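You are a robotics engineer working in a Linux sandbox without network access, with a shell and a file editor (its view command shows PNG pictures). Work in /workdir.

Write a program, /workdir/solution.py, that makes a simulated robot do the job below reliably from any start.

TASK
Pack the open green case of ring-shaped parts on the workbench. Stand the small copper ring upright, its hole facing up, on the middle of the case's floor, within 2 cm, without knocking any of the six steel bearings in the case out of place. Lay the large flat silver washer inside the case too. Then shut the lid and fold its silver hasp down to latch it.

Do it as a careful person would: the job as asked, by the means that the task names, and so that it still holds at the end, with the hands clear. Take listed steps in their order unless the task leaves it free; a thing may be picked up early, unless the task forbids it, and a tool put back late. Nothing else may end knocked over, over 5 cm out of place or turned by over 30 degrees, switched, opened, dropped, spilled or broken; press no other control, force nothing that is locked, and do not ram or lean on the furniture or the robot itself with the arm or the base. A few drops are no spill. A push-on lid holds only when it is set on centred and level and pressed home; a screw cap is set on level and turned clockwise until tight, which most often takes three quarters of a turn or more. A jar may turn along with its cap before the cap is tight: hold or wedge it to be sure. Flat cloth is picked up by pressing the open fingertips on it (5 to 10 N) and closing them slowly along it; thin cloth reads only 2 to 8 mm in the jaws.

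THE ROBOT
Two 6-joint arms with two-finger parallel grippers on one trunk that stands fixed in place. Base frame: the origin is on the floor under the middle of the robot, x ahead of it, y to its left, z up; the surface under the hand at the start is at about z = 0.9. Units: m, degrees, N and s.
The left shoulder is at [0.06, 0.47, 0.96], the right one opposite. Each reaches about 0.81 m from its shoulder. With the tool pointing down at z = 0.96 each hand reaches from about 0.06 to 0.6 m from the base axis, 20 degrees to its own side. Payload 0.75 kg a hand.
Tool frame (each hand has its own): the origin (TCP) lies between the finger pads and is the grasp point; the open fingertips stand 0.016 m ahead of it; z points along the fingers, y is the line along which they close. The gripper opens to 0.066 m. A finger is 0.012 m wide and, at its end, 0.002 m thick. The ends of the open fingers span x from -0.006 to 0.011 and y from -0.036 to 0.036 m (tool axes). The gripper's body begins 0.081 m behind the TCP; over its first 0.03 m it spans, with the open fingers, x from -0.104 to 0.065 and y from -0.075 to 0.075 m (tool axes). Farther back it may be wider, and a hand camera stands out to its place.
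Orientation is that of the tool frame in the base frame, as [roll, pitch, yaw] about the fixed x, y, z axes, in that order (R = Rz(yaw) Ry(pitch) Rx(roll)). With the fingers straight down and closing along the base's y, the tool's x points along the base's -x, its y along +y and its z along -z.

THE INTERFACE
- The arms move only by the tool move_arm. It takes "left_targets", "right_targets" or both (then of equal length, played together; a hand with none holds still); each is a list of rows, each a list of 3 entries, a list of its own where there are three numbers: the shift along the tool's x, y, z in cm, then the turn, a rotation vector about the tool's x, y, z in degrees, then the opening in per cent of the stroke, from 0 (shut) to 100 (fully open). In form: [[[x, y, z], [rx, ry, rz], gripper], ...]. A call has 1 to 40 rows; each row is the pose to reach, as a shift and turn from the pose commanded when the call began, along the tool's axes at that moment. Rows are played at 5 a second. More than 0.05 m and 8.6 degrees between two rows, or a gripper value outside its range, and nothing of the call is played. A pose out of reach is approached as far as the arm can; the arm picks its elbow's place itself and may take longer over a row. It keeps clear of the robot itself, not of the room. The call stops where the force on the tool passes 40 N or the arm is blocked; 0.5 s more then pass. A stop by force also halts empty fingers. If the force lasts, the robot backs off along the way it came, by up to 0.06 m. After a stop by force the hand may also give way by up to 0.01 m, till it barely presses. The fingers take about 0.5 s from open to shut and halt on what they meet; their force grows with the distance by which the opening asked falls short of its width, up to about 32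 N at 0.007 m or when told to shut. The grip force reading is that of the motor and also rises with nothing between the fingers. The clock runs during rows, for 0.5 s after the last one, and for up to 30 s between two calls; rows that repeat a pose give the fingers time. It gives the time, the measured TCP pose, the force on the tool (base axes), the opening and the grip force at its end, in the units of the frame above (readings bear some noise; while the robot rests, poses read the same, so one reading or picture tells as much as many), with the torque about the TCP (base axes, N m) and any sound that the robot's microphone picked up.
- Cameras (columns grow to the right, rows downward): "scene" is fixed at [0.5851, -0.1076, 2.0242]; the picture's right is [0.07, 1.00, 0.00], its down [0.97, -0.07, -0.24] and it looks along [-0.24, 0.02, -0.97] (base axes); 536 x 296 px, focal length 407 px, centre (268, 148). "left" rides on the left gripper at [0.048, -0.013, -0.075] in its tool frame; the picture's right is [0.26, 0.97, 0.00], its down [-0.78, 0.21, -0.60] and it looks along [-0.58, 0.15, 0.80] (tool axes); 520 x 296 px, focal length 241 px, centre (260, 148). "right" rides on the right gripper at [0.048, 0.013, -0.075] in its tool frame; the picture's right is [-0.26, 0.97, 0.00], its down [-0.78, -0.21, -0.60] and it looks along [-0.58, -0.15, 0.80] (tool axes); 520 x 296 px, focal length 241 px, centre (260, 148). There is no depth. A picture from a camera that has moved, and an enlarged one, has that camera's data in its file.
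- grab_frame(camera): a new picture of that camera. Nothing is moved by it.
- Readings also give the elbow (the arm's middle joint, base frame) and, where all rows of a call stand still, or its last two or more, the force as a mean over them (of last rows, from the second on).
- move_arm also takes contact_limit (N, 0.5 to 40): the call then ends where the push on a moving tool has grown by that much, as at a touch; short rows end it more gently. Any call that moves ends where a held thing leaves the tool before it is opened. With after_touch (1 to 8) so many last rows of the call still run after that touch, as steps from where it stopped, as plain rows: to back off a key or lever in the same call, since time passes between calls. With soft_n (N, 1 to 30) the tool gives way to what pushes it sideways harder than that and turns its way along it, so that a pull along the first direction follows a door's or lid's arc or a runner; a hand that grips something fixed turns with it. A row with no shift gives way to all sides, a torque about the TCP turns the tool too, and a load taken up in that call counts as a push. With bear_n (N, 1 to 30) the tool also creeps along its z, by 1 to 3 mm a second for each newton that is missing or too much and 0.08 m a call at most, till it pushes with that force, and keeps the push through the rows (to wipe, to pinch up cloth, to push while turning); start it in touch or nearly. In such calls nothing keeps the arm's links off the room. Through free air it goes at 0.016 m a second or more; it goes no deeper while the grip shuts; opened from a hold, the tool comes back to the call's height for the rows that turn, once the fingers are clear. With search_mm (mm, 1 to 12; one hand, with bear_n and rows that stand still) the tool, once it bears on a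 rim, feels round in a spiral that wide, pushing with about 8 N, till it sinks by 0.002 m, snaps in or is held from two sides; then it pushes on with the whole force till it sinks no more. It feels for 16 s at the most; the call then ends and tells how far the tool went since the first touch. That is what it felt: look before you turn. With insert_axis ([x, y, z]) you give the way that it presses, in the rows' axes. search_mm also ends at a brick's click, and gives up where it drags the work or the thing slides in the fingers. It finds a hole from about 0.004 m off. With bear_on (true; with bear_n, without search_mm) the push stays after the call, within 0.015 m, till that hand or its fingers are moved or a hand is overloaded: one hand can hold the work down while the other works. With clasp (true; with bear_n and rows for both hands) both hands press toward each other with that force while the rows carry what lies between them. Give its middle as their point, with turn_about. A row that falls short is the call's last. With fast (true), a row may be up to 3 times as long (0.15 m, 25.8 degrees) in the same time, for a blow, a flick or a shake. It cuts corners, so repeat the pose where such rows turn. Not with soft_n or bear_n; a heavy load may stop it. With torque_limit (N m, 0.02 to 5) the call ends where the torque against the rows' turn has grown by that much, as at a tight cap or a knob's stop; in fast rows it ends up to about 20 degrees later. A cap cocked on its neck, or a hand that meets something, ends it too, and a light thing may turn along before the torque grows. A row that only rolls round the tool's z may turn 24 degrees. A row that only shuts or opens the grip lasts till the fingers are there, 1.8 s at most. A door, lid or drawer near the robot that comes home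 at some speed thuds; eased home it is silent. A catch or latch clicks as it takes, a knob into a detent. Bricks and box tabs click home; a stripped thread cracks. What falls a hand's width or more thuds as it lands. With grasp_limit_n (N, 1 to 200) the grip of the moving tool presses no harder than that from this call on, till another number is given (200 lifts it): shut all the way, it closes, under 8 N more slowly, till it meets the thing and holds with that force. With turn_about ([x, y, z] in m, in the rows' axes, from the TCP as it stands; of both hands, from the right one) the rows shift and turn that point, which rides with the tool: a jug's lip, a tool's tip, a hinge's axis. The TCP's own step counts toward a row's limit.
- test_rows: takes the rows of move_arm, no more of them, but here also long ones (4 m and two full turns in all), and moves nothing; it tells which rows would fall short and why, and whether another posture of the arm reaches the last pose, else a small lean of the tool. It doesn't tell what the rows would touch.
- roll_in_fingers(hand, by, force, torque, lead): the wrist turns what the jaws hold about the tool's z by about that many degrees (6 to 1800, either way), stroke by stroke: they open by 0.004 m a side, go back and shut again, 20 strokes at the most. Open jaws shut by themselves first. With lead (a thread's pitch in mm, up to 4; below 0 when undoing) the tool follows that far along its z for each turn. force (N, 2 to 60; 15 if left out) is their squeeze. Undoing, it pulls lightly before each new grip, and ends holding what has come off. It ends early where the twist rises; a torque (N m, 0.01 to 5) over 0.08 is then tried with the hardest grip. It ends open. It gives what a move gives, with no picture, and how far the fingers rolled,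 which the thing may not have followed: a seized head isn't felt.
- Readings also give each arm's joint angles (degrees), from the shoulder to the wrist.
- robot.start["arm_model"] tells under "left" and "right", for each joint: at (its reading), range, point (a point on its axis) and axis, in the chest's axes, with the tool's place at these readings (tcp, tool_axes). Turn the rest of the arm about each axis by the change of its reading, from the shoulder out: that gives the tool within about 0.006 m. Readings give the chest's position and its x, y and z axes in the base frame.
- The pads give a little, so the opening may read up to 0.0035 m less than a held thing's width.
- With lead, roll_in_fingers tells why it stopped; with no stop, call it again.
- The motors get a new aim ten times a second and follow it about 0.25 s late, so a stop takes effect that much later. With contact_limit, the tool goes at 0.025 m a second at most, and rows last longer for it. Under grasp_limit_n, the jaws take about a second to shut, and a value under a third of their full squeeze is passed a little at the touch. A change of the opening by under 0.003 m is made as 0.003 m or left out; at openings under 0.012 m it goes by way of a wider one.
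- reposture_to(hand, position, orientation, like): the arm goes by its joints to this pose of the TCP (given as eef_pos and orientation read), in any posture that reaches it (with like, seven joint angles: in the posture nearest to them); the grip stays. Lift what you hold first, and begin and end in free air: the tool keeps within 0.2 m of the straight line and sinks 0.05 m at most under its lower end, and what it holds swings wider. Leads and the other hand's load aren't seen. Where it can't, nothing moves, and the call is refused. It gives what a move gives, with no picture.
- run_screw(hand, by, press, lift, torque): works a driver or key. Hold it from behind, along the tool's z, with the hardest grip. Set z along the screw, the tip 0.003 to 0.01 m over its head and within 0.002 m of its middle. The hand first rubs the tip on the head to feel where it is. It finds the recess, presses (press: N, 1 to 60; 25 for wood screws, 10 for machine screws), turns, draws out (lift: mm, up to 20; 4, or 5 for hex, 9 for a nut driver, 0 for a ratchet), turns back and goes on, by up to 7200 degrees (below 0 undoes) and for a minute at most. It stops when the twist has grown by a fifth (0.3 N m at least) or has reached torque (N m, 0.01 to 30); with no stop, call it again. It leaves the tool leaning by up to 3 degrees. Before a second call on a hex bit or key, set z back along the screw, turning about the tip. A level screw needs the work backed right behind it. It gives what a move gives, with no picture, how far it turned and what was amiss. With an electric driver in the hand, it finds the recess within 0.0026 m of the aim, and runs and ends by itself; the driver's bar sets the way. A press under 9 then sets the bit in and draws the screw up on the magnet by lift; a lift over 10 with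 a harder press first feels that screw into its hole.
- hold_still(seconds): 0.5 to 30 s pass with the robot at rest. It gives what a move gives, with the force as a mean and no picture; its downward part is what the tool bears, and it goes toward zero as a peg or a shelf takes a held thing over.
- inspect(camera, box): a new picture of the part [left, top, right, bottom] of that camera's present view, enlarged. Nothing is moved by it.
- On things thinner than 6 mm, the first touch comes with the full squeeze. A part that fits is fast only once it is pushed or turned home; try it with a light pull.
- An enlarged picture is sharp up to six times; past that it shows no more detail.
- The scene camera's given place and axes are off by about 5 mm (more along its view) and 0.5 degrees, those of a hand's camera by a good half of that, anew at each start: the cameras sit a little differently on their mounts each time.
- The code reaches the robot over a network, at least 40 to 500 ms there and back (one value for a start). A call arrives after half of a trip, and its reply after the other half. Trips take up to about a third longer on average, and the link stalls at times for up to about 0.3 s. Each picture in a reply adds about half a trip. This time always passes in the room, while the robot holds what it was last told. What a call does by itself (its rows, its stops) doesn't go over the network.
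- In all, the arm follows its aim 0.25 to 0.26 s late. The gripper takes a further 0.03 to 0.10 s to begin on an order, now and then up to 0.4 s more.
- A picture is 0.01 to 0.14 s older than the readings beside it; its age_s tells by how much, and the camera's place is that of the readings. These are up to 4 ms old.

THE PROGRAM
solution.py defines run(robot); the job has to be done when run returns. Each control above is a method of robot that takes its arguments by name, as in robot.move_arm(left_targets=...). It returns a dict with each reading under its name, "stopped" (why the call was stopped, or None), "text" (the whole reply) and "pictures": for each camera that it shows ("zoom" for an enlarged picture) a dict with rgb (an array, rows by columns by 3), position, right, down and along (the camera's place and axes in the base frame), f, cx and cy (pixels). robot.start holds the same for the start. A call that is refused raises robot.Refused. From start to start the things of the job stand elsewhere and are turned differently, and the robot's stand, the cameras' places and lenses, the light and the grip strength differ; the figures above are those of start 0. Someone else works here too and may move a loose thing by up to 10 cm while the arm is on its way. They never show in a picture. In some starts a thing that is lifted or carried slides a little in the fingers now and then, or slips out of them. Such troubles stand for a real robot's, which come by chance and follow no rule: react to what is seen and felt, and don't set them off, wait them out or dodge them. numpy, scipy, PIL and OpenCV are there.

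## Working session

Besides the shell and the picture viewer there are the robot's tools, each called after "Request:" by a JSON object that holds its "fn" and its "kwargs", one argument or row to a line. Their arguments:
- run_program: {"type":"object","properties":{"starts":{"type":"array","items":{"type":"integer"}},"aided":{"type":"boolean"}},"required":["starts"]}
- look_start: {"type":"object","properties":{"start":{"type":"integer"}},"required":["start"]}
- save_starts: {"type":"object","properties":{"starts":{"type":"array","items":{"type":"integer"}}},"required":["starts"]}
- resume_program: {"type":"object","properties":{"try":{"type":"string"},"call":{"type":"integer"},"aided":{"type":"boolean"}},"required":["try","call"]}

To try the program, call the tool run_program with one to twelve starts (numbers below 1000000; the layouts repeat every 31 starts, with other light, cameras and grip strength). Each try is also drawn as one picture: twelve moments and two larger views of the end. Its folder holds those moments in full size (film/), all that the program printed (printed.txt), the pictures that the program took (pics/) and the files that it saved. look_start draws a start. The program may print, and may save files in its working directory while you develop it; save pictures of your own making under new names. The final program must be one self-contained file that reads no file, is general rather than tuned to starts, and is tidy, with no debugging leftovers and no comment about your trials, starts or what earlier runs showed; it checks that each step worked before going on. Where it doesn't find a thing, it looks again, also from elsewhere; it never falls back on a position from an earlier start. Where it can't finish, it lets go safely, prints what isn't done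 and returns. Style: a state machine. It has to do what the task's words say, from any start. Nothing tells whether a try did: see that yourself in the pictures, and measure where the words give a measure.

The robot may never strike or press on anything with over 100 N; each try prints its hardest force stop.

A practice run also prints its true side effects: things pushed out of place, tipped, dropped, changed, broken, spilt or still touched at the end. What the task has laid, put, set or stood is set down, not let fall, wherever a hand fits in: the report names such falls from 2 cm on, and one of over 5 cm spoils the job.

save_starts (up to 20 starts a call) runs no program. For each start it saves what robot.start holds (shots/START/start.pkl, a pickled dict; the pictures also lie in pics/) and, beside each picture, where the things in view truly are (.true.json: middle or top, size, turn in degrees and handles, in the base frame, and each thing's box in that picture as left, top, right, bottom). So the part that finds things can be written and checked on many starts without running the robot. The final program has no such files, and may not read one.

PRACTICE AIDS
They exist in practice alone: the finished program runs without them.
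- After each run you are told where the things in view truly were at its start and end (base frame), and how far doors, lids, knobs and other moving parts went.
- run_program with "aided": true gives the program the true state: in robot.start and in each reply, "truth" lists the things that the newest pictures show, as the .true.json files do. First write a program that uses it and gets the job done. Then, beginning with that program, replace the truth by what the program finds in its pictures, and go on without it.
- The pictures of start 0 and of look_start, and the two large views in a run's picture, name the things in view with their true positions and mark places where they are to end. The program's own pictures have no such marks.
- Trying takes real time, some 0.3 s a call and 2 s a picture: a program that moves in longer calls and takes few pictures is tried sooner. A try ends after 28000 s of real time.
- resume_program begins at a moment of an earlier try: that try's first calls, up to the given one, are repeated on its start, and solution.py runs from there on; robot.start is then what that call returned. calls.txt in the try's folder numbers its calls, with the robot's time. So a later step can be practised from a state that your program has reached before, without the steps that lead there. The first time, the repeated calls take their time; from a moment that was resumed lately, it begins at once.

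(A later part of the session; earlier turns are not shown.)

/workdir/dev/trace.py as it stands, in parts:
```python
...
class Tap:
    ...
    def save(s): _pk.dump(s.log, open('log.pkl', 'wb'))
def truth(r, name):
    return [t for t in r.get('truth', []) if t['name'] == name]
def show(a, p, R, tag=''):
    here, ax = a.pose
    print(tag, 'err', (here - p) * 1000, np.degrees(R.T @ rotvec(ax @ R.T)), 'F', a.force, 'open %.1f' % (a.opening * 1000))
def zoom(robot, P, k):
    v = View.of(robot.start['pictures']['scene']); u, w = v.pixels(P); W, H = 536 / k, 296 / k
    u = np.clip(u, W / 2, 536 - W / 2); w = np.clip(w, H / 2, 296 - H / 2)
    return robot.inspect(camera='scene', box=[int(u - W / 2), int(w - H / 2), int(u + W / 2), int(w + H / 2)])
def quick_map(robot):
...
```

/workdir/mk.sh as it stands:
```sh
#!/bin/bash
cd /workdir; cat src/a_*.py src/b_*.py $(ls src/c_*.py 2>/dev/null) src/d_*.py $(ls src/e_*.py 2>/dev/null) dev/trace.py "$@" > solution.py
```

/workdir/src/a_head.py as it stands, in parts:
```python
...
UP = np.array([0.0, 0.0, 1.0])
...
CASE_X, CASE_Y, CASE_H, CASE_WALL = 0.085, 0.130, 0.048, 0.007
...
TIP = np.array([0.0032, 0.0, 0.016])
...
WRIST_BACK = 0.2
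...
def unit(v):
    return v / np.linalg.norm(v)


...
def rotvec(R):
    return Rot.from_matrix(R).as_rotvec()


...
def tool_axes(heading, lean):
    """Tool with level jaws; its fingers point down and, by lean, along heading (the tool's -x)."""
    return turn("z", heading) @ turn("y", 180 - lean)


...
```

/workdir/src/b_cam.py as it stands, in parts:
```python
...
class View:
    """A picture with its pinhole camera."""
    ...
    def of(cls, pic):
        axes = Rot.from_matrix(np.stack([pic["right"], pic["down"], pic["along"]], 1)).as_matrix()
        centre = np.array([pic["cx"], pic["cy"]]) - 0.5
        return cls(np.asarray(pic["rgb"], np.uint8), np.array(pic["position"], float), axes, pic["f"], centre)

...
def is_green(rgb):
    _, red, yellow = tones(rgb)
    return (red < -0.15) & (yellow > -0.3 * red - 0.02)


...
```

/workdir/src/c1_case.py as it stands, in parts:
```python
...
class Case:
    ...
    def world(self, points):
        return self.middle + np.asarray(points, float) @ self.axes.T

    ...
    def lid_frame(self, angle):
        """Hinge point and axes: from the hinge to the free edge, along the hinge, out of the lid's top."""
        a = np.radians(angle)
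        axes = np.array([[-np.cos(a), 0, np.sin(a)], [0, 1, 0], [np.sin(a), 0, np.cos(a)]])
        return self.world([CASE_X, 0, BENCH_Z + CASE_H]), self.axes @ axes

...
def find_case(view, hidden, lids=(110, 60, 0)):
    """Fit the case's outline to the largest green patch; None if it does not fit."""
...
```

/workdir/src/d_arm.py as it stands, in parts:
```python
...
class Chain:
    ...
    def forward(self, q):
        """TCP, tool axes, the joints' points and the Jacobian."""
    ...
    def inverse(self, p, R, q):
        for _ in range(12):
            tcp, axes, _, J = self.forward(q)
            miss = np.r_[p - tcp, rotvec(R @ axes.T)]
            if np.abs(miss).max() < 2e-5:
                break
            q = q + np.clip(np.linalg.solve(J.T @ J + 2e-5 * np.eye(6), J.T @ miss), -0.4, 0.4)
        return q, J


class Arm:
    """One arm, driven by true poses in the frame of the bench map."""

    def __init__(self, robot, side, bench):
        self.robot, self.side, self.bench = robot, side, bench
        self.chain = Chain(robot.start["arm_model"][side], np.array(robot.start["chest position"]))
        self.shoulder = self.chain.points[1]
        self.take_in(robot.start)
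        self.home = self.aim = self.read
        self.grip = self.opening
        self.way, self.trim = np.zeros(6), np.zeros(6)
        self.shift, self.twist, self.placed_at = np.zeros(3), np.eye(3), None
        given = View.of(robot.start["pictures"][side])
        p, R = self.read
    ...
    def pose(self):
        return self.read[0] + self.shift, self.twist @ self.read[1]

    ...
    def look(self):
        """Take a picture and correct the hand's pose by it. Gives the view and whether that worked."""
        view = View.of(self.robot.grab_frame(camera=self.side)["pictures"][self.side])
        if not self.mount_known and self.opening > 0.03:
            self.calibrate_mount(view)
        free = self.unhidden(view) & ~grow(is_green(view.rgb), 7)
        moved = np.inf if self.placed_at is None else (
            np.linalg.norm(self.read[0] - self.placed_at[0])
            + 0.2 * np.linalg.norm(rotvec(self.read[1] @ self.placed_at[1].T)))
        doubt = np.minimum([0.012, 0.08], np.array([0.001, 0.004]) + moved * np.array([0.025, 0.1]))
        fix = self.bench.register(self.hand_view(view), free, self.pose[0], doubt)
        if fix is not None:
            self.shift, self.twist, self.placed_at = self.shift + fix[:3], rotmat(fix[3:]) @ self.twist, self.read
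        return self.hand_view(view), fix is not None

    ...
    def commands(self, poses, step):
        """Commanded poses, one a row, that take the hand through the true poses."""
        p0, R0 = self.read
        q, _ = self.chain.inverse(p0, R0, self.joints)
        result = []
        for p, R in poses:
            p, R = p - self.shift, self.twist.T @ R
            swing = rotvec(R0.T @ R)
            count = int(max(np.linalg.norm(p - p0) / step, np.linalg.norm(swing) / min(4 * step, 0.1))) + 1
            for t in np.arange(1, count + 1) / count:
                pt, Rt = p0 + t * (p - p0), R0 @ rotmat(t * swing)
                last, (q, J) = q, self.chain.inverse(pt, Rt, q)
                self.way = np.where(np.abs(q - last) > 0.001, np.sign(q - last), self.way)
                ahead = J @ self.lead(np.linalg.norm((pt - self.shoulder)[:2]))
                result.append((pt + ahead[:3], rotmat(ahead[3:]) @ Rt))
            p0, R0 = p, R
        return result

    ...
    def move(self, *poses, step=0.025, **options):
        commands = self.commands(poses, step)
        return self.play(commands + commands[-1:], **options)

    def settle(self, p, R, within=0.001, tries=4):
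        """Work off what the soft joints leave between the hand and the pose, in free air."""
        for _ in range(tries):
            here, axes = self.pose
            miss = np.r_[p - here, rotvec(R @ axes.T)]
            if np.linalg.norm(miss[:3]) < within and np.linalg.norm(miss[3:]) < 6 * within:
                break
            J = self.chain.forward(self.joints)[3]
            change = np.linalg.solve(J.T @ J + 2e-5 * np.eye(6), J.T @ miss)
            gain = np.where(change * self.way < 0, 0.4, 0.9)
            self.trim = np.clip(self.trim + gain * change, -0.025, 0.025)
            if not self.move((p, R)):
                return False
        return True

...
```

```bash
cd /workdir; python3 - <<'E'
s=open('src/d_arm.py').read()
s=s.replace('''        return q, J


class Arm:''','''        return q, J

    def posture(self, p, R):
        """Joint angles for a pose, with the elbow up and the wrist bent forward."""
        wrist = p - WRIST_BACK * R[:, 2] - self.points[1]
        swing = np.arctan2(wrist[1], wrist[0]) * self.axes[0][2]
        q = np.array([swing, 0.3, 1.4, 0.0, 1.2, 0.0])
        q[5] = rotvec(R @ self.forward(q)[1].T) @ self.forward(q)[3][3:, 5]
        for _ in range(3):
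            q, _ = self.inverse(p, R, q)
        if q[4] < 0:
            q = q + [0, 0, 0, np.pi, -2 * q[4], np.pi]
        return (q + np.pi) % (2 * np.pi) - np.pi


class Arm:''')
s=s.replace('''    def settle(self''','''    def swing_to(self, p, R):
        """Go to a pose in free air along even turns of the joints, on the straight line."""
        p0 = self.pose[0]
        q0, q1 = self.joints, self.chain.posture(p - self.shift, self.twist.T @ R)
        steps = np.linspace(0, 1, int(np.abs(q1 - q0).max() / 0.3) + 2)[1:-1]
        between = [(p0 + t * (p - p0), self.twist @ self.chain.forward(q0 + t * (q1 - q0))[1]) for t in steps]
        return self.move(*between, (p, R), step=0.035)

    def settle(self''')
s=s.replace("np.minimum([0.012, 0.08]","np.minimum([0.016, 0.08]")
s=s.replace("min(4 * step, 0.1)","min(4 * step, 0.13)")
open('src/d_arm.py','w').write(s)
E
cat > dev/e5.py <<'E'
def straddle(case,a,beta,sway,u=0.13,depth=0.025):
    hinge,A=case.lid_frame(a); U,Y,N=A.T
    z=np.cos(np.radians(beta))*Y-np.sin(np.radians(beta))*N
    z=unit(z-np.tan(np.radians(sway))*U); x=unit(U-(U@z)*z); R=np.stack([x,np.cross(z,x),z],1)
    edge=hinge+u*U-CASE_Y*Y+0.006*N
    return edge-R@(TIP-[0,0,depth]),R
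def run(robot):
    robot=Tap(robot)
    b=quick_map(robot); L=Arm(robot,'left',b); A=Arm(robot,'right',b)
    def state(tag,P=None,k=4):
        r=robot.grab_frame(camera='scene') if P is None else zoom(robot,P,k)
        print('  ',tag,[(t['name'][-4:],t.get('now',t.get('centre')),t.get('yaw','')) for t in r['truth'] if 'case' in t['name'] and 'top' not in t]); return r
    def locate(lids):
        v=View.of(zoom(robot,c.middle+[0.02,0,0.96],1.8)['pictures']['zoom']); n=find_case(v,(v.rgb.max(2)<75)&~is_green(v.rgb)&False,lids); print('case',n.middle*1000,n.yaw,n.lid); return n
    v=View.of(robot.start['pictures']['scene']); c=find_case(v,np.zeros(v.rgb.shape[:2],bool)); c=locate((110,))
    for a,name,guess in ((L,'fender washer',[0.42,0.32,0.9]),(A,'copper ferrule',[0.42,-0.2,0.9])):
        t=[x for n,k,r in robot.log for x in truth(r,name)]
        P=np.array(t[0]['centre'] if t else guess); zoom(robot,P,6)
        az=np.degrees(np.arctan2(*(P-a.shoulder)[1::-1])); R=tool_axes(az,10)
        for h in (0.11,0.06):
            a.move((P+[0,0,h]+R@[0.04,0,0]*(1 if P[0]<0.48 else 2.5),R)); print(a.side,a.look()[1],a.shift*1000,np.degrees(rotvec(a.twist)))
        a.move((a.pose[0]+[0,0,0.08],R))
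    L.move((np.array([0.3,0.42,1.1]),tool_axes(-10,0)))
    beta=next(bb for bb in range(-5,-45,-3) if np.linalg.norm((lambda p,R:p-0.2*R[:,2])(*straddle(c,c.lid,bb,0))-A.shoulder-A.shift)<0.583)
    def at(a,depth=0.025): return straddle(c,a,np.interp(a,[8,70,110],[30,0,beta]),np.interp(a,[8,70,110],[20,5,0]),depth=depth)
    p,R=at(c.lid,-0.04); A.swing_to(p+[-0.05,-0.03,0.02],R); A.move((p,R)); A.settle(p,R,0.003,2); show(A,p,R,'pre'); print(np.degrees(A.joints),beta)
    A.move(at(c.lid),step=0.015); show(A,*at(c.lid),'in'); state('in'); A.grip=0.042
    a0=c.lid
    for a in (85,55,30,8):
        A.move(*[at(x) for x in np.linspace(a0,a,6)[1:]],step=0.015); show(A,*at(a),a); state(a); a0=a
    p,R=at(8); A.move((p+c.axes@[0,-0.06,0],R),step=0.006); state('out')
    A.move((p+c.axes@[0,-0.1,0.1],R)); A.swing_to(np.array([0.3,-0.35,1.1]),tool_axes(20,0))
    c=locate((0,)); state('shut',c.world([-0.1,0,0.95]),6)
    a=L if c.middle[1]>0 else A; sgn=1 if a is L else -1
    piv=c.world([-0.0883,0,0.956]); R=tool_axes(c.yaw,25); X=c.axes[:,0]
    def tip(ang,r=0.019,off=0.0):
        t=np.radians(ang); P=piv+r*(-np.sin(t)*X-np.cos(t)*UP)+off*(-np.cos(t)*X+np.sin(t)*UP)
        return P-R@(TIP+[np.interp(ang,[0,80],[-0.004,0.002]),0,0.002]),R
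    a.grip=0.066; a.move((piv+[-0.07,0,0.09],R)); print(a.look()[1]); a.move((piv+[-0.07,0,0.0],tool_axes(c.yaw,5))); print(a.look()[1]); a.grip=0; a.move((piv+[-0.07,0,0.05],R),tip(80,off=0.015)); print(a.look()[1]); a.settle(*tip(80,off=0.012),0.001,3)
    for ang,off in ((60,0.002),(40,0.002),(20,0.002),(10,0.002),(0,0.002),(0,-0.002),(0,-0.006)):
        a.move(tip(ang,off=off),step=0.004); show(a,*tip(ang,off=off),ang); state(ang,piv,6)
        if 'click' in a.heard: break
    a.move(tip(0,off=0.03),step=0.01); a.grip=0.066; a.move((piv+[-0.07,0,0.0],tool_axes(c.yaw,5))); a.look(); a.move((piv+[-0.07,0,0.1],R),(np.array([0.3,0.35*sgn,1.1]),tool_axes(0,0))); state('end',piv,6)
    robot.save()
E
./mk.sh dev/e5.py
```

```text
(no output)
```

Request:
{"fn": "run_program", "kwargs": {
  "starts": [4,1],
  "aided": true
}}

```text
start 4: the program crashed; ended at 3 s after 6 calls; force stops 0; side effects: none; picture: runs/008_start4/film.png
truly, at the start (base frame, m): bearing case top [0.45, 0.15, 0.905], turned -90.0 degrees; ball bearing middle [0.41, 0.15, 0.908], turned -87.0 degrees; ball bearing middle [0.485, 0.15, 0.908], turned -95.0 degrees; fender washer middle [0.339, 0.331, 0.901], turned 44.0 degrees; bearing case lid middle [0.57, 0.149, 1.027], turned to 110.0 degrees (shut 0.0, open 110.0); bearing case hasp middle [0.606, 0.15, 1.125], turned to 80.0 degrees (shut 0.0, open 80.0); cordless driver chuck middle [0.63, 0.376, 1.094], turned to -0.0 degrees (shut 0.0, open 360.0); moisture meter switch middle [0.577, 0.521, 0.93], slid to -0.0 (shut 0.0, open 0.012); ball bearing middle [0.41, 0.23, 0.908], turned -93.0 degrees; moisture meter middle [0.569, 0.568, 0.913], turned 100.0 degrees; ball bearing middle [0.485, 0.23, 0.908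], turned -95.0 degrees; brass knob middle [0.4, -0.18, 0.913], turned 0.0 degrees; cordless driver trigger middle [0.684, 0.366, 1.051], slid to -0.0 (shut 0.0, open 0.008); walnut serving board middle [0.63, -0.46, 0.91], turned 90.0 degrees; bearing case middle [0.45, 0.15, 0.924], turned -90.0 degrees; cordless driver middle [0.72, 0.36, 1.035], turned 170.0 degrees
truly, at the end (base frame, m): bearing case top [0.45, 0.15, 0.905], turned -90.0 degrees; ball bearing middle [0.41, 0.15, 0.908], turned -87.0 degrees; ball bearing middle [0.485, 0.15, 0.908], turned -95.0 degrees; fender washer middle [0.339, 0.331, 0.901], turned 44.0 degrees; bearing case lid middle [0.57, 0.149, 1.027], turned to 110.0 degrees (shut 0.0, open 110.0); bearing case hasp middle [0.606, 0.15, 1.125], turned to 80.0 degrees (shut 0.0, open 80.0); cordless driver chuck middle [0.63, 0.376, 1.094], turned to -0.0 degrees (shut 0.0, open 360.0); moisture meter switch middle [0.577, 0.521, 0.93], slid to -0.0 (shut 0.0, open 0.012); ball bearing middle [0.41, 0.23, 0.908], turned -93.0 degrees; moisture meter middle [0.569, 0.568, 0.913], turned 100.0 degrees; ball bearing middle [0.485, 0.23, 0.908], turned -95.0 degrees; brass knob middle [0.4, -0.18, 0.913], turned 0.0 degrees; cordless driver trigger middle [0.684, 0.366, 1.051], slid to -0.0 (shut 0.0, open 0.008); walnut serving board middle [0.63, -0.46, 0.91], turned 90.0 degrees; cordless driver direction switch middle [0.691, 0.369, 1.07], slid to 0.0 (shut 0.0, open 0.008); bearing case middle [0.45, 0.15, 0.924], turned -90.0 degrees
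truly, parts that move: bearing case lid turns from 0 (shut) to 110 (open) degrees: 110 at the start, 110 to 110 on the way, 110 at the end; bearing case hasp turns from 0 (shut) to 80 (open) degrees: 80 at the start, 80 to 80 on the way, 80 at the end; cordless driver chuck turns from 0 (shut) to 360 (open) degrees: -0 at the start, -0 to -0 on the way, -0 at the end; moisture meter switch slides from 0 (shut) to 12 (open) mm: -0 at the start, -0 to -0 on the way, -0 at the end; cordless driver trigger slides from 0 (shut) to 8 (open) mm: -0 at the start, -0 to -0 on the way, -0 at the end; cordless driver direction switch slides from 0 (shut) to 8 (open) mm: 0 at the start, 0 to 0 on the way, 0 at the end
Traceback (most recent call last):
  File "solution.py", line 499, in run
    v=View.of(robot.start['pictures']['scene']); c=find_case(v,np.zeros(v.rgb.shape[:2],bool)); c=locate((110,))
                                                   ^^^^^^^^^
NameError: name 'find_case' is not defined

start 1: the program crashed; ended at 2 s after 6 calls; force stops 0; side effects: none; picture: runs/008_start1/film.png
truly, at the start (base frame, m): bearing case top [0.45, -0.05, 0.905], turned -90.0 degrees; ball bearing middle [0.41, -0.05, 0.908], turned -87.0 degrees; ball bearing middle [0.485, -0.05, 0.908], turned -95.0 degrees; fender washer middle [0.538, 0.236, 0.901], turned -120.0 degrees; bearing case lid middle [0.57, -0.051, 1.027], turned to 110.0 degrees (shut 0.0, open 110.0); bearing case hasp middle [0.606, -0.05, 1.125], turned to 80.0 degrees (shut 0.0, open 80.0); brass knob middle [0.4, -0.38, 0.913], turned 0.0 degrees; started nail middle [0.62, -0.45, 0.975], slid to 0.0 (shut 0.0, open 0.025); bar clamp middle [0.6, 0.659, 0.912], turned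 0.0 degrees; moisture meter middle [0.569, 0.368, 0.913], turned 100.0 degrees; moisture meter switch middle [0.577, 0.321, 0.93], slid to -0.0 (shut 0.0, open 0.012); bar clamp jaw middle [0.555, 0.656, 0.912], slid to -0.0 (shut 0.0, open 0.16); shelf beam middle [0.62, -0.37, 0.93], turned 90.0 degrees; bar clamp pad middle [0.547, 0.69, 0.912], slid to 0.0 (shut 0.0, open 0.024); ball bearing middle [0.41, -0.13, 0.908], turned -95.0 degrees; cordless driver chuck middle [0.63, 0.176, 1.094], turned to -0.0 degrees (shut 0.0, open 360.0)
truly, at the end (base frame, m): bearing case top [0.45, -0.05, 0.905], turned -90.0 degrees; ball bearing middle [0.41, -0.05, 0.908], turned -87.0 degrees; ball bearing middle [0.485, -0.05, 0.908], turned -95.0 degrees; fender washer middle [0.538, 0.236, 0.901], turned -120.0 degrees; bearing case lid middle [0.57, -0.051, 1.027], turned to 110.0 degrees (shut 0.0, open 110.0); bearing case hasp middle [0.606, -0.05, 1.125], turned to 80.0 degrees (shut 0.0, open 80.0); brass knob middle [0.4, -0.38, 0.913], turned 0.0 degrees; started nail middle [0.62, -0.45, 0.975], slid to 0.0 (shut 0.0, open 0.025); bar clamp middle [0.6, 0.659, 0.912], turned 0.0 degrees; moisture meter middle [0.569, 0.368, 0.913], turned 100.0 degrees; moisture meter switch middle [0.577, 0.321, 0.93], slid to -0.0 (shut 0.0, open 0.012); bar clamp jaw middle [0.555, 0.656, 0.912], slid to -0.0 (shut 0.0, open 0.16); shelf beam middle [0.62, -0.37, 0.93], turned 90.0 degrees; bar clamp pad middle [0.547, 0.69, 0.912], slid to 0.0 (shut 0.0, open 0.024); ball bearing middle [0.41, -0.13, 0.908], turned -95.0 degrees; cordless driver chuck middle [0.63, 0.176, 1.094], turned to -0.0 degrees (shut 0.0, open 360.0)
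truly, parts that move: bearing case lid turns from 0 (shut) to 110 (open) degrees: 110 at the start, 110 to 110 on the way, 110 at the end; bearing case hasp turns from 0 (shut) to 80 (open) degrees: 80 at the start, 80 to 80 on the way, 80 at the end; started nail slides from 0 (shut) to 25 (open) mm: 0 at the start, 0 to 0 on the way, 0 at the end; moisture meter switch slides from 0 (shut) to 12 (open) mm: -0 at the start, -0 to -0 on the way, -0 at the end; bar clamp jaw slides from 0 (shut) to 160 (open) mm: -0 at the start, -0 to -0 on the way, -0 at the end; bar clamp pad slides from 0 (shut) to 24 (open) mm: 0 at the start, 0 to 0 on the way, 0 at the end; cordless driver chuck turns from 0 (shut) to 360 (open) degrees: -0 at the start, -0 to -0 on the way, -0 at the end; old nail slides from 0 (shut) to 25 (open) mm: 16 at the start, 16 to 16 on the way, 16 at the end
Traceback (most recent call last):
  File "solution.py", line 499, in run
    v=View.of(robot.start['pictures']['scene']); c=find_case(v,np.zeros(v.rgb.shape[:2],bool)); c=locate((110,))
                                                   ^^^^^^^^^
NameError: name 'find_case' is not defined
```

```bash
cd /workdir && ls -la . src dev runs && cat mk.sh && cat src/a_head.py src/b_cam.py
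```

```text
.:
total 116
drwxr-xr-x  9 agent agent  4096 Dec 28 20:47 .
drwxr-xr-x 22 root  root   4096 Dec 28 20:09 ..
drwxr-xr-x  2 agent agent  4096 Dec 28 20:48 dev
-rw-r--r--  1 agent agent   209 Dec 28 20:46 ld.py
-rw-r--r--  1 agent agent   721 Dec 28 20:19 m.py
-rwxr-xr-x  1 agent agent   152 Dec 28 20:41 mk.sh
-rw-r--r--  1 agent agent   475 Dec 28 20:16 mont.py
drwxr-xr-x  2 agent agent  4096 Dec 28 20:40 my
drwxr-xr-x  2 agent agent  4096 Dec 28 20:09 pics
drwxr-xr-x 10 agent agent  4096 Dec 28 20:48 runs
drwxr-xr-x 33 agent agent  4096 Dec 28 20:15 shots
-rw-r--r--  1 agent agent 25459 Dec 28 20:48 solution.py
drwxr-xr-x  2 agent agent  4096 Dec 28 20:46 src
drwxr-xr-x  3 agent agent  4096 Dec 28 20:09 start0
-rw-r--r--  1 agent agent   625 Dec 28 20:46 t_case.py
-rw-r--r--  1 agent agent  1220 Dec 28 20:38 t_lag.py
-rw-r--r--  1 agent agent   983 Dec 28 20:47 t_lid.py
-rw-r--r--  1 agent agent   724 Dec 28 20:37 t_mount.py
-rw-r--r--  1 agent agent   489 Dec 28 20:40 t_mount2.py
-rw-r--r--  1 agent agent  1063 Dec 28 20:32 t_reg.py
-rw-r--r--  1 agent agent  3549 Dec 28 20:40 t_tip.py
-rw-r--r--  1 agent agent   562 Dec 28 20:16 tab.py
-rw-r--r--  1 agent agent   822 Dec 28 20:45 v.py

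dev:
total 48
drwxr-xr-x 2 agent agent 4096 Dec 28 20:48 .
drwxr-xr-x 9 agent agent 4096 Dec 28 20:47 ..
-rw-r--r-- 1 agent agent 2934 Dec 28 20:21 base.py
-rw-r--r-- 1 agent agent 1436 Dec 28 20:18 e1.py
-rw-r--r-- 1 agent agent  992 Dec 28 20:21 e2.py
-rw-r--r-- 1 agent agent 1235 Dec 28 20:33 e3.py
-rw-r--r-- 1 agent agent 1898 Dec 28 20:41 e4.py
-rw-r--r-- 1 agent agent 3509 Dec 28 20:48 e5.py
-rw-r--r-- 1 agent agent  945 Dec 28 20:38 kin.py
-rw-r--r-- 1 agent agent 5416 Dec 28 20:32 reg.py
-rw-r--r-- 1 agent agent 1847 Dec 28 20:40 trace.py

runs:
total 40
drwxr-xr-x 10 agent agent 4096 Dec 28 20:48 .
drwxr-xr-x  9 agent agent 4096 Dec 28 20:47 ..
drwxr-xr-x  3 agent agent 4096 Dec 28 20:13 002_start1
drwxr-xr-x  4 agent agent 4096 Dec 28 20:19 004_start0
drwxr-xr-x  4 agent agent 4096 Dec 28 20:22 005_start0
drwxr-xr-x  4 agent agent 4096 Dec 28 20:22 005_start8
drwxr-xr-x  4 agent agent 4096 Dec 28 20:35 006_start0
drwxr-xr-x  4 agent agent 4096 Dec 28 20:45 007_start8
drwxr-xr-x  4 agent agent 4096 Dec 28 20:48 008_start1
drwxr-xr-x  4 agent agent 4096 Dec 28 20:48 008_start4

src:
total 40
drwxr-xr-x 2 agent agent  4096 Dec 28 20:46 .
drwxr-xr-x 9 agent agent  4096 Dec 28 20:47 ..
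-rw-r--r-- 1 agent agent  1481 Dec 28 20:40 a_head.py
-rw-r--r-- 1 agent agent  8497 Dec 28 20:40 b_cam.py
-rw-r--r-- 1 agent agent  2877 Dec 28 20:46 c1_case.py
-rw-r--r-- 1 agent agent 10125 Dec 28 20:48 d_arm.py
#!/bin/bash
cd /workdir; cat src/a_*.py src/b_*.py $(ls src/c_*.py 2>/dev/null) src/d_*.py $(ls src/e_*.py 2>/dev/null) dev/trace.py "$@" > solution.py
"""Pack the bearing case: stand the copper ring in it, add the washer, shut the lid, latch the hasp.

All places are kept in the frame of a top view of the bench that is stitched from the scene camera.
Each hand finds its true pose in that frame by matching its own camera against the wood's grain.
"""
import cv2
import numpy as np
from scipy.optimize import least_squares
from scipy.spatial.transform import Rotation as Rot

UP = np.array([0.0, 0.0, 1.0])
BENCH_Z = 0.9

# The parts (m).
RING_R, RING_H = 0.010, 0.016
WASHER_R, WASHER_H = 0.018, 0.002
BEARING_R, BEARING_H = 0.011, 0.007
CASE_X, CASE_Y, CASE_H, CASE_WALL = 0.085, 0.130, 0.048, 0.007
FLOOR_Z = BENCH_Z + 0.005
LID_T = 0.012

# The hand (m, tool axes).
STROKE = 0.066
TIP = np.array([0.0032, 0.0, 0.016])
TIP_HALF = 0.0048
WRIST_BACK = 0.2
WRIST_REACH = 0.592


def unit(v):
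    return v / np.linalg.norm(v)


def turn(axis, degrees):
    return Rot.from_euler(axis, degrees, degrees=True).as_matrix()


def rotvec(R):
    return Rot.from_matrix(R).as_rotvec()


def rotmat(v):
    return Rot.from_rotvec(v).as_matrix()


def tool_axes(heading, lean):
    """Tool with level jaws; its fingers point down and, by lean, along heading (the tool's -x)."""
    return turn("z", heading) @ turn("y", 180 - lean)


def box(xs, ys, zs):
    return np.array([(x, y, z) for x in xs for y in ys for z in zs], float)


def grow(mask, size):
    return cv2.dilate(mask.astype(np.uint8), np.ones((size, size), np.uint8)) > 0


# ---------------------------------------------------------------- pictures

class View:
    """A picture with its pinhole camera."""

    def __init__(self, rgb, pos, axes, f, centre):
        self.rgb, self.pos, self.axes, self.f, self.centre = rgb, pos, axes, f, centre

    @classmethod
    def of(cls, pic):
        axes = Rot.from_matrix(np.stack([pic["right"], pic["down"], pic["along"]], 1)).as_matrix()
        centre = np.array([pic["cx"], pic["cy"]]) - 0.5
        return cls(np.asarray(pic["rgb"], np.uint8), np.array(pic["position"], float), axes, pic["f"], centre)

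    def placed(self, pos, axes):
        return View(self.rgb, pos, axes, self.f, self.centre)

    def pixels(self, points):
        q = (np.asarray(points, float) - self.pos) @ self.axes
        return self.centre + self.f * q[..., :2] / np.maximum(q[..., 2:], 1e-3)

    def on_level(self, pixels, z):
        q = (np.asarray(pixels, float) - self.centre) / self.f
        ray = np.concatenate([q, np.ones_like(q[..., :1])], -1) @ self.axes.T
        return self.pos + ray * (z - self.pos[2]) / np.minimum(ray[..., 2:], -1e-3)

    def shows(self, points, margin=1):
        uv = self.pixels(points)
        return np.all((uv >= margin) & (uv <= np.array(self.rgb.shape[1::-1]) - 1 - margin), -1)

    def sample(self, image, points):
        uv = np.clip(self.pixels(points), -1e4, 1e4).astype(np.float32)
        return cv2.remap(image, uv[..., 0], uv[..., 1], cv2.INTER_LINEAR, borderMode=cv2.BORDER_REPLICATE)

    def cover(self, solids):
        """Mask of the pixels that the convex solids hide."""
        mask = np.zeros(self.rgb.shape[:2], np.uint8)
        for solid in solids:
            uv = np.clip(self.pixels(solid), -5000, 5000).round().astype(np.int32)
            cv2.fillConvexPoly(mask, cv2.convexHull(uv), 1)
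        return mask > 0


def level_grid(corner, shape, z, cell=0.001):
    i, j = np.meshgrid(np.arange(shape[0]), np.arange(shape[1]), indexing="ij")
    return np.stack([corner[0] + i * cell, corner[1] + j * cell, np.full(i.shape, z)], -1)


def tones(rgb):
    """Log brightness, red over green and green over blue."""
    r, g, b = np.moveaxis(np.log(rgb.astype(np.float32) + 8), -1, 0)
    return (r + g + b) / 3, r - g, g - b


def is_green(rgb):
    _, red, yellow = tones(rgb)
    return (red < -0.15) & (yellow > -0.3 * red - 0.02)


def outside_by(view, solids, pixels):
    """Signed distance of the pixels from the joint outline of convex solids."""
    distances = []
    for solid in solids:
        uv = view.pixels(solid)
        hull = uv[cv2.convexHull(uv.astype(np.float32), returnPoints=False)[:, 0]]
        edge = np.roll(hull, -1, 0) - hull
        normal = edge[:, ::-1] * [1, -1] / np.maximum(np.linalg.norm(edge, axis=1, keepdims=True), 1e-9)
        distances.append((pixels @ normal.T - (hull * normal).sum(1)).max(1))
    return np.min(distances, 0)


def fit_outline(view, pixels, solids_of, guess, steps, slacks):
    """Parameters at which the solids' outline runs through the pixels, and the misses left."""
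    x = np.array(guess, float) / steps
    for slack in slacks:
        fit = least_squares(lambda p: outside_by(view, solids_of(p * steps), pixels), x,
                            loss="cauchy", f_scale=slack, max_nfev=25)
        x = fit.x
    return x * steps, np.abs(fit.fun)


def outline_of(mask, fine=1):
    """Outer border of a mask that is fine times the picture's size, without the picture's frame."""
    contours, _ = cv2.findContours(mask.astype(np.uint8), cv2.RETR_EXTERNAL, cv2.CHAIN_APPROX_NONE)
    if not contours:
        return np.zeros((0, 2))
    points = np.concatenate(contours)[:, 0]
    inner = np.all((points > 0) & (points < np.array(mask.shape[::-1]) - 1), 1)
    return (points[inner] + 0.5) / fine - 0.5


def enlarge(image, fine):
    return cv2.resize(image, None, fx=fine, fy=fine, interpolation=cv2.INTER_CUBIC)


def grain(rgb, valid):
    """Fine texture of a top view, free of light and shade."""
    light, weight = tones(rgb)[0], valid.astype(np.float32)

    def blur(sigma):
        return cv2.GaussianBlur(light * weight, (0, 0), sigma) / (cv2.GaussianBlur(weight, (0, 0), sigma) + 1e-4)
    return np.clip(blur(1.0) - blur(5.0), -0.15, 0.15) * weight


class BenchMap:
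    """Top view of the bench, one cell a millimetre."""
    CORNER, SHAPE, PATCH = np.array([0.2, -0.62]), (520, 1240), 12

    def __init__(self):
        self.grid = level_grid(self.CORNER, self.SHAPE, BENCH_Z)
        self.rgb = np.zeros(self.SHAPE + (3,), np.uint8)
        self.seen = np.zeros(self.SHAPE, bool)
        self.grain = np.zeros(self.SHAPE, np.float32)

    def add(self, view, hidden=None):
        new = view.shows(self.grid)
        if hidden is not None:
            new &= view.sample(hidden.astype(np.float32), self.grid) < 0.01
        self.rgb[new] = view.sample(view.rgb, self.grid)[new]
        self.seen |= new

    def finish(self):
        self.grain = grain(self.rgb, self.seen & ~grow(is_green(self.rgb), 7))

    def matches(self, view, free, reach):
        """Pixels of the view, and the places on the bench whose grain they show."""
        half = self.PATCH
        middle = (view.pos[:2] + 0.05 * view.axes[:2, 2] - self.CORNER) * 1000
        (i0, j0), (i1, j1) = (np.clip(middle + d, 0, self.SHAPE).astype(int) for d in (-200, 200))
        grid = self.grid[i0:i1, j0:j1]
        ray = grid - view.pos
        valid = view.shows(grid) & (view.sample(free.astype(np.float32), grid) > 0.99)
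        valid &= -ray[..., 2] > 0.45 * np.linalg.norm(ray, axis=-1)
        seen = grain(view.sample(cv2.GaussianBlur(view.rgb, (0, 0), 0.6), grid), valid)
        filled = cv2.boxFilter(valid.astype(np.float32), -1, (2 * half + 1,) * 2, borderType=cv2.BORDER_CONSTANT)
        pixels, places = [], []
        for i, j in np.argwhere(filled[half:-half:8, half:-half:8] > 0.85) * 8:
            a, b = max(0, i0 + i - reach), max(0, j0 + j - reach)
            window = self.grain[a:i0 + i + 2 * half + reach + 1, b:j0 + j + 2 * half + reach + 1]
            score = cv2.matchTemplate(window, seen[i:i + 2 * half + 1, j:j + 2 * half + 1], cv2.TM_CCOEFF_NORMED)
            peak = sharp_peak(score)
            if peak is not None:
                pixels.append(view.pixels(grid[i + half, j + half]))
                places.append(self.CORNER + (peak + [a + half, b + half]) / 1000)
        return np.reshape(pixels, (-1, 2)), np.reshape(places, (-1, 2))

    def register(self, view, free, pivot, doubt):
        """Shift and turn about pivot that set the view right, or None; doubt is (m, rad) of the guess."""
        prior = np.diag(1 / np.repeat(doubt, 3) ** 2)
        x = np.zeros(6)

        def moved(x):
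            R = rotmat(x[3:])
            return view.placed(pivot + x[:3] + R @ (view.pos - pivot), R @ view.axes)

        def misses(x):
            return moved(x).on_level(pixels, BENCH_Z)[:, :2] - places

        for reach, slacks in ((int(8 + 2500 * doubt[0]), (0.005, 0.003, 0.0015)), (8, (0.0015,)), (4, (0.0007,))):
            pixels, places = self.matches(moved(x), free, reach)
            if len(pixels) < 15:
                return None
            if reach > 8:
                miss = misses(x)
                x[:2] -= miss[np.argmax((np.linalg.norm(miss[:, None] - miss, axis=2) < 0.005).sum(1))]
            for slack in np.repeat(slacks, 4):
                miss = misses(x)
                weight = 0.5 / slack / (1 + (miss ** 2).sum(1, keepdims=True) / slack ** 2)
                J = np.stack([((misses(x + 1e-5 * d) - miss) * weight).ravel() / 1e-5 for d in np.eye(6)], 1)
                x = x - np.linalg.solve(J.T @ J + prior, J.T @ (miss * weight).ravel() + prior @ x)
        good = np.linalg.norm(misses(x), axis=1) < 0.001
        return x if good.sum() >= 15 and good.mean() > 0.6 else None


def sharp_peak(score):
    """Place of a correlation's peak, if that is high and sharp both ways."""
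    i, j = np.unravel_index(np.argmax(score), score.shape)
    if score[i, j] < 0.6 or not (0 < i < score.shape[0] - 1 and 0 < j < score.shape[1] - 1):
        return None
    n = score[i - 1:i + 2, j - 1:j + 2].astype(float)
    mixed = (n[0, 2] + n[2, 0] - n[0, 0] - n[2, 2]) / 4
    bend = np.array([[2 * n[1, 1] - n[0, 1] - n[2, 1], mixed], [mixed, 2 * n[1, 1] - n[1, 0] - n[1, 2]]])
    if np.linalg.eigvalsh(bend)[0] < 0.012:
        return None
    return np.array([i, j]) + np.linalg.solve(bend, [(n[2, 1] - n[0, 1]) / 2, (n[1, 2] - n[1, 0]) / 2])
```

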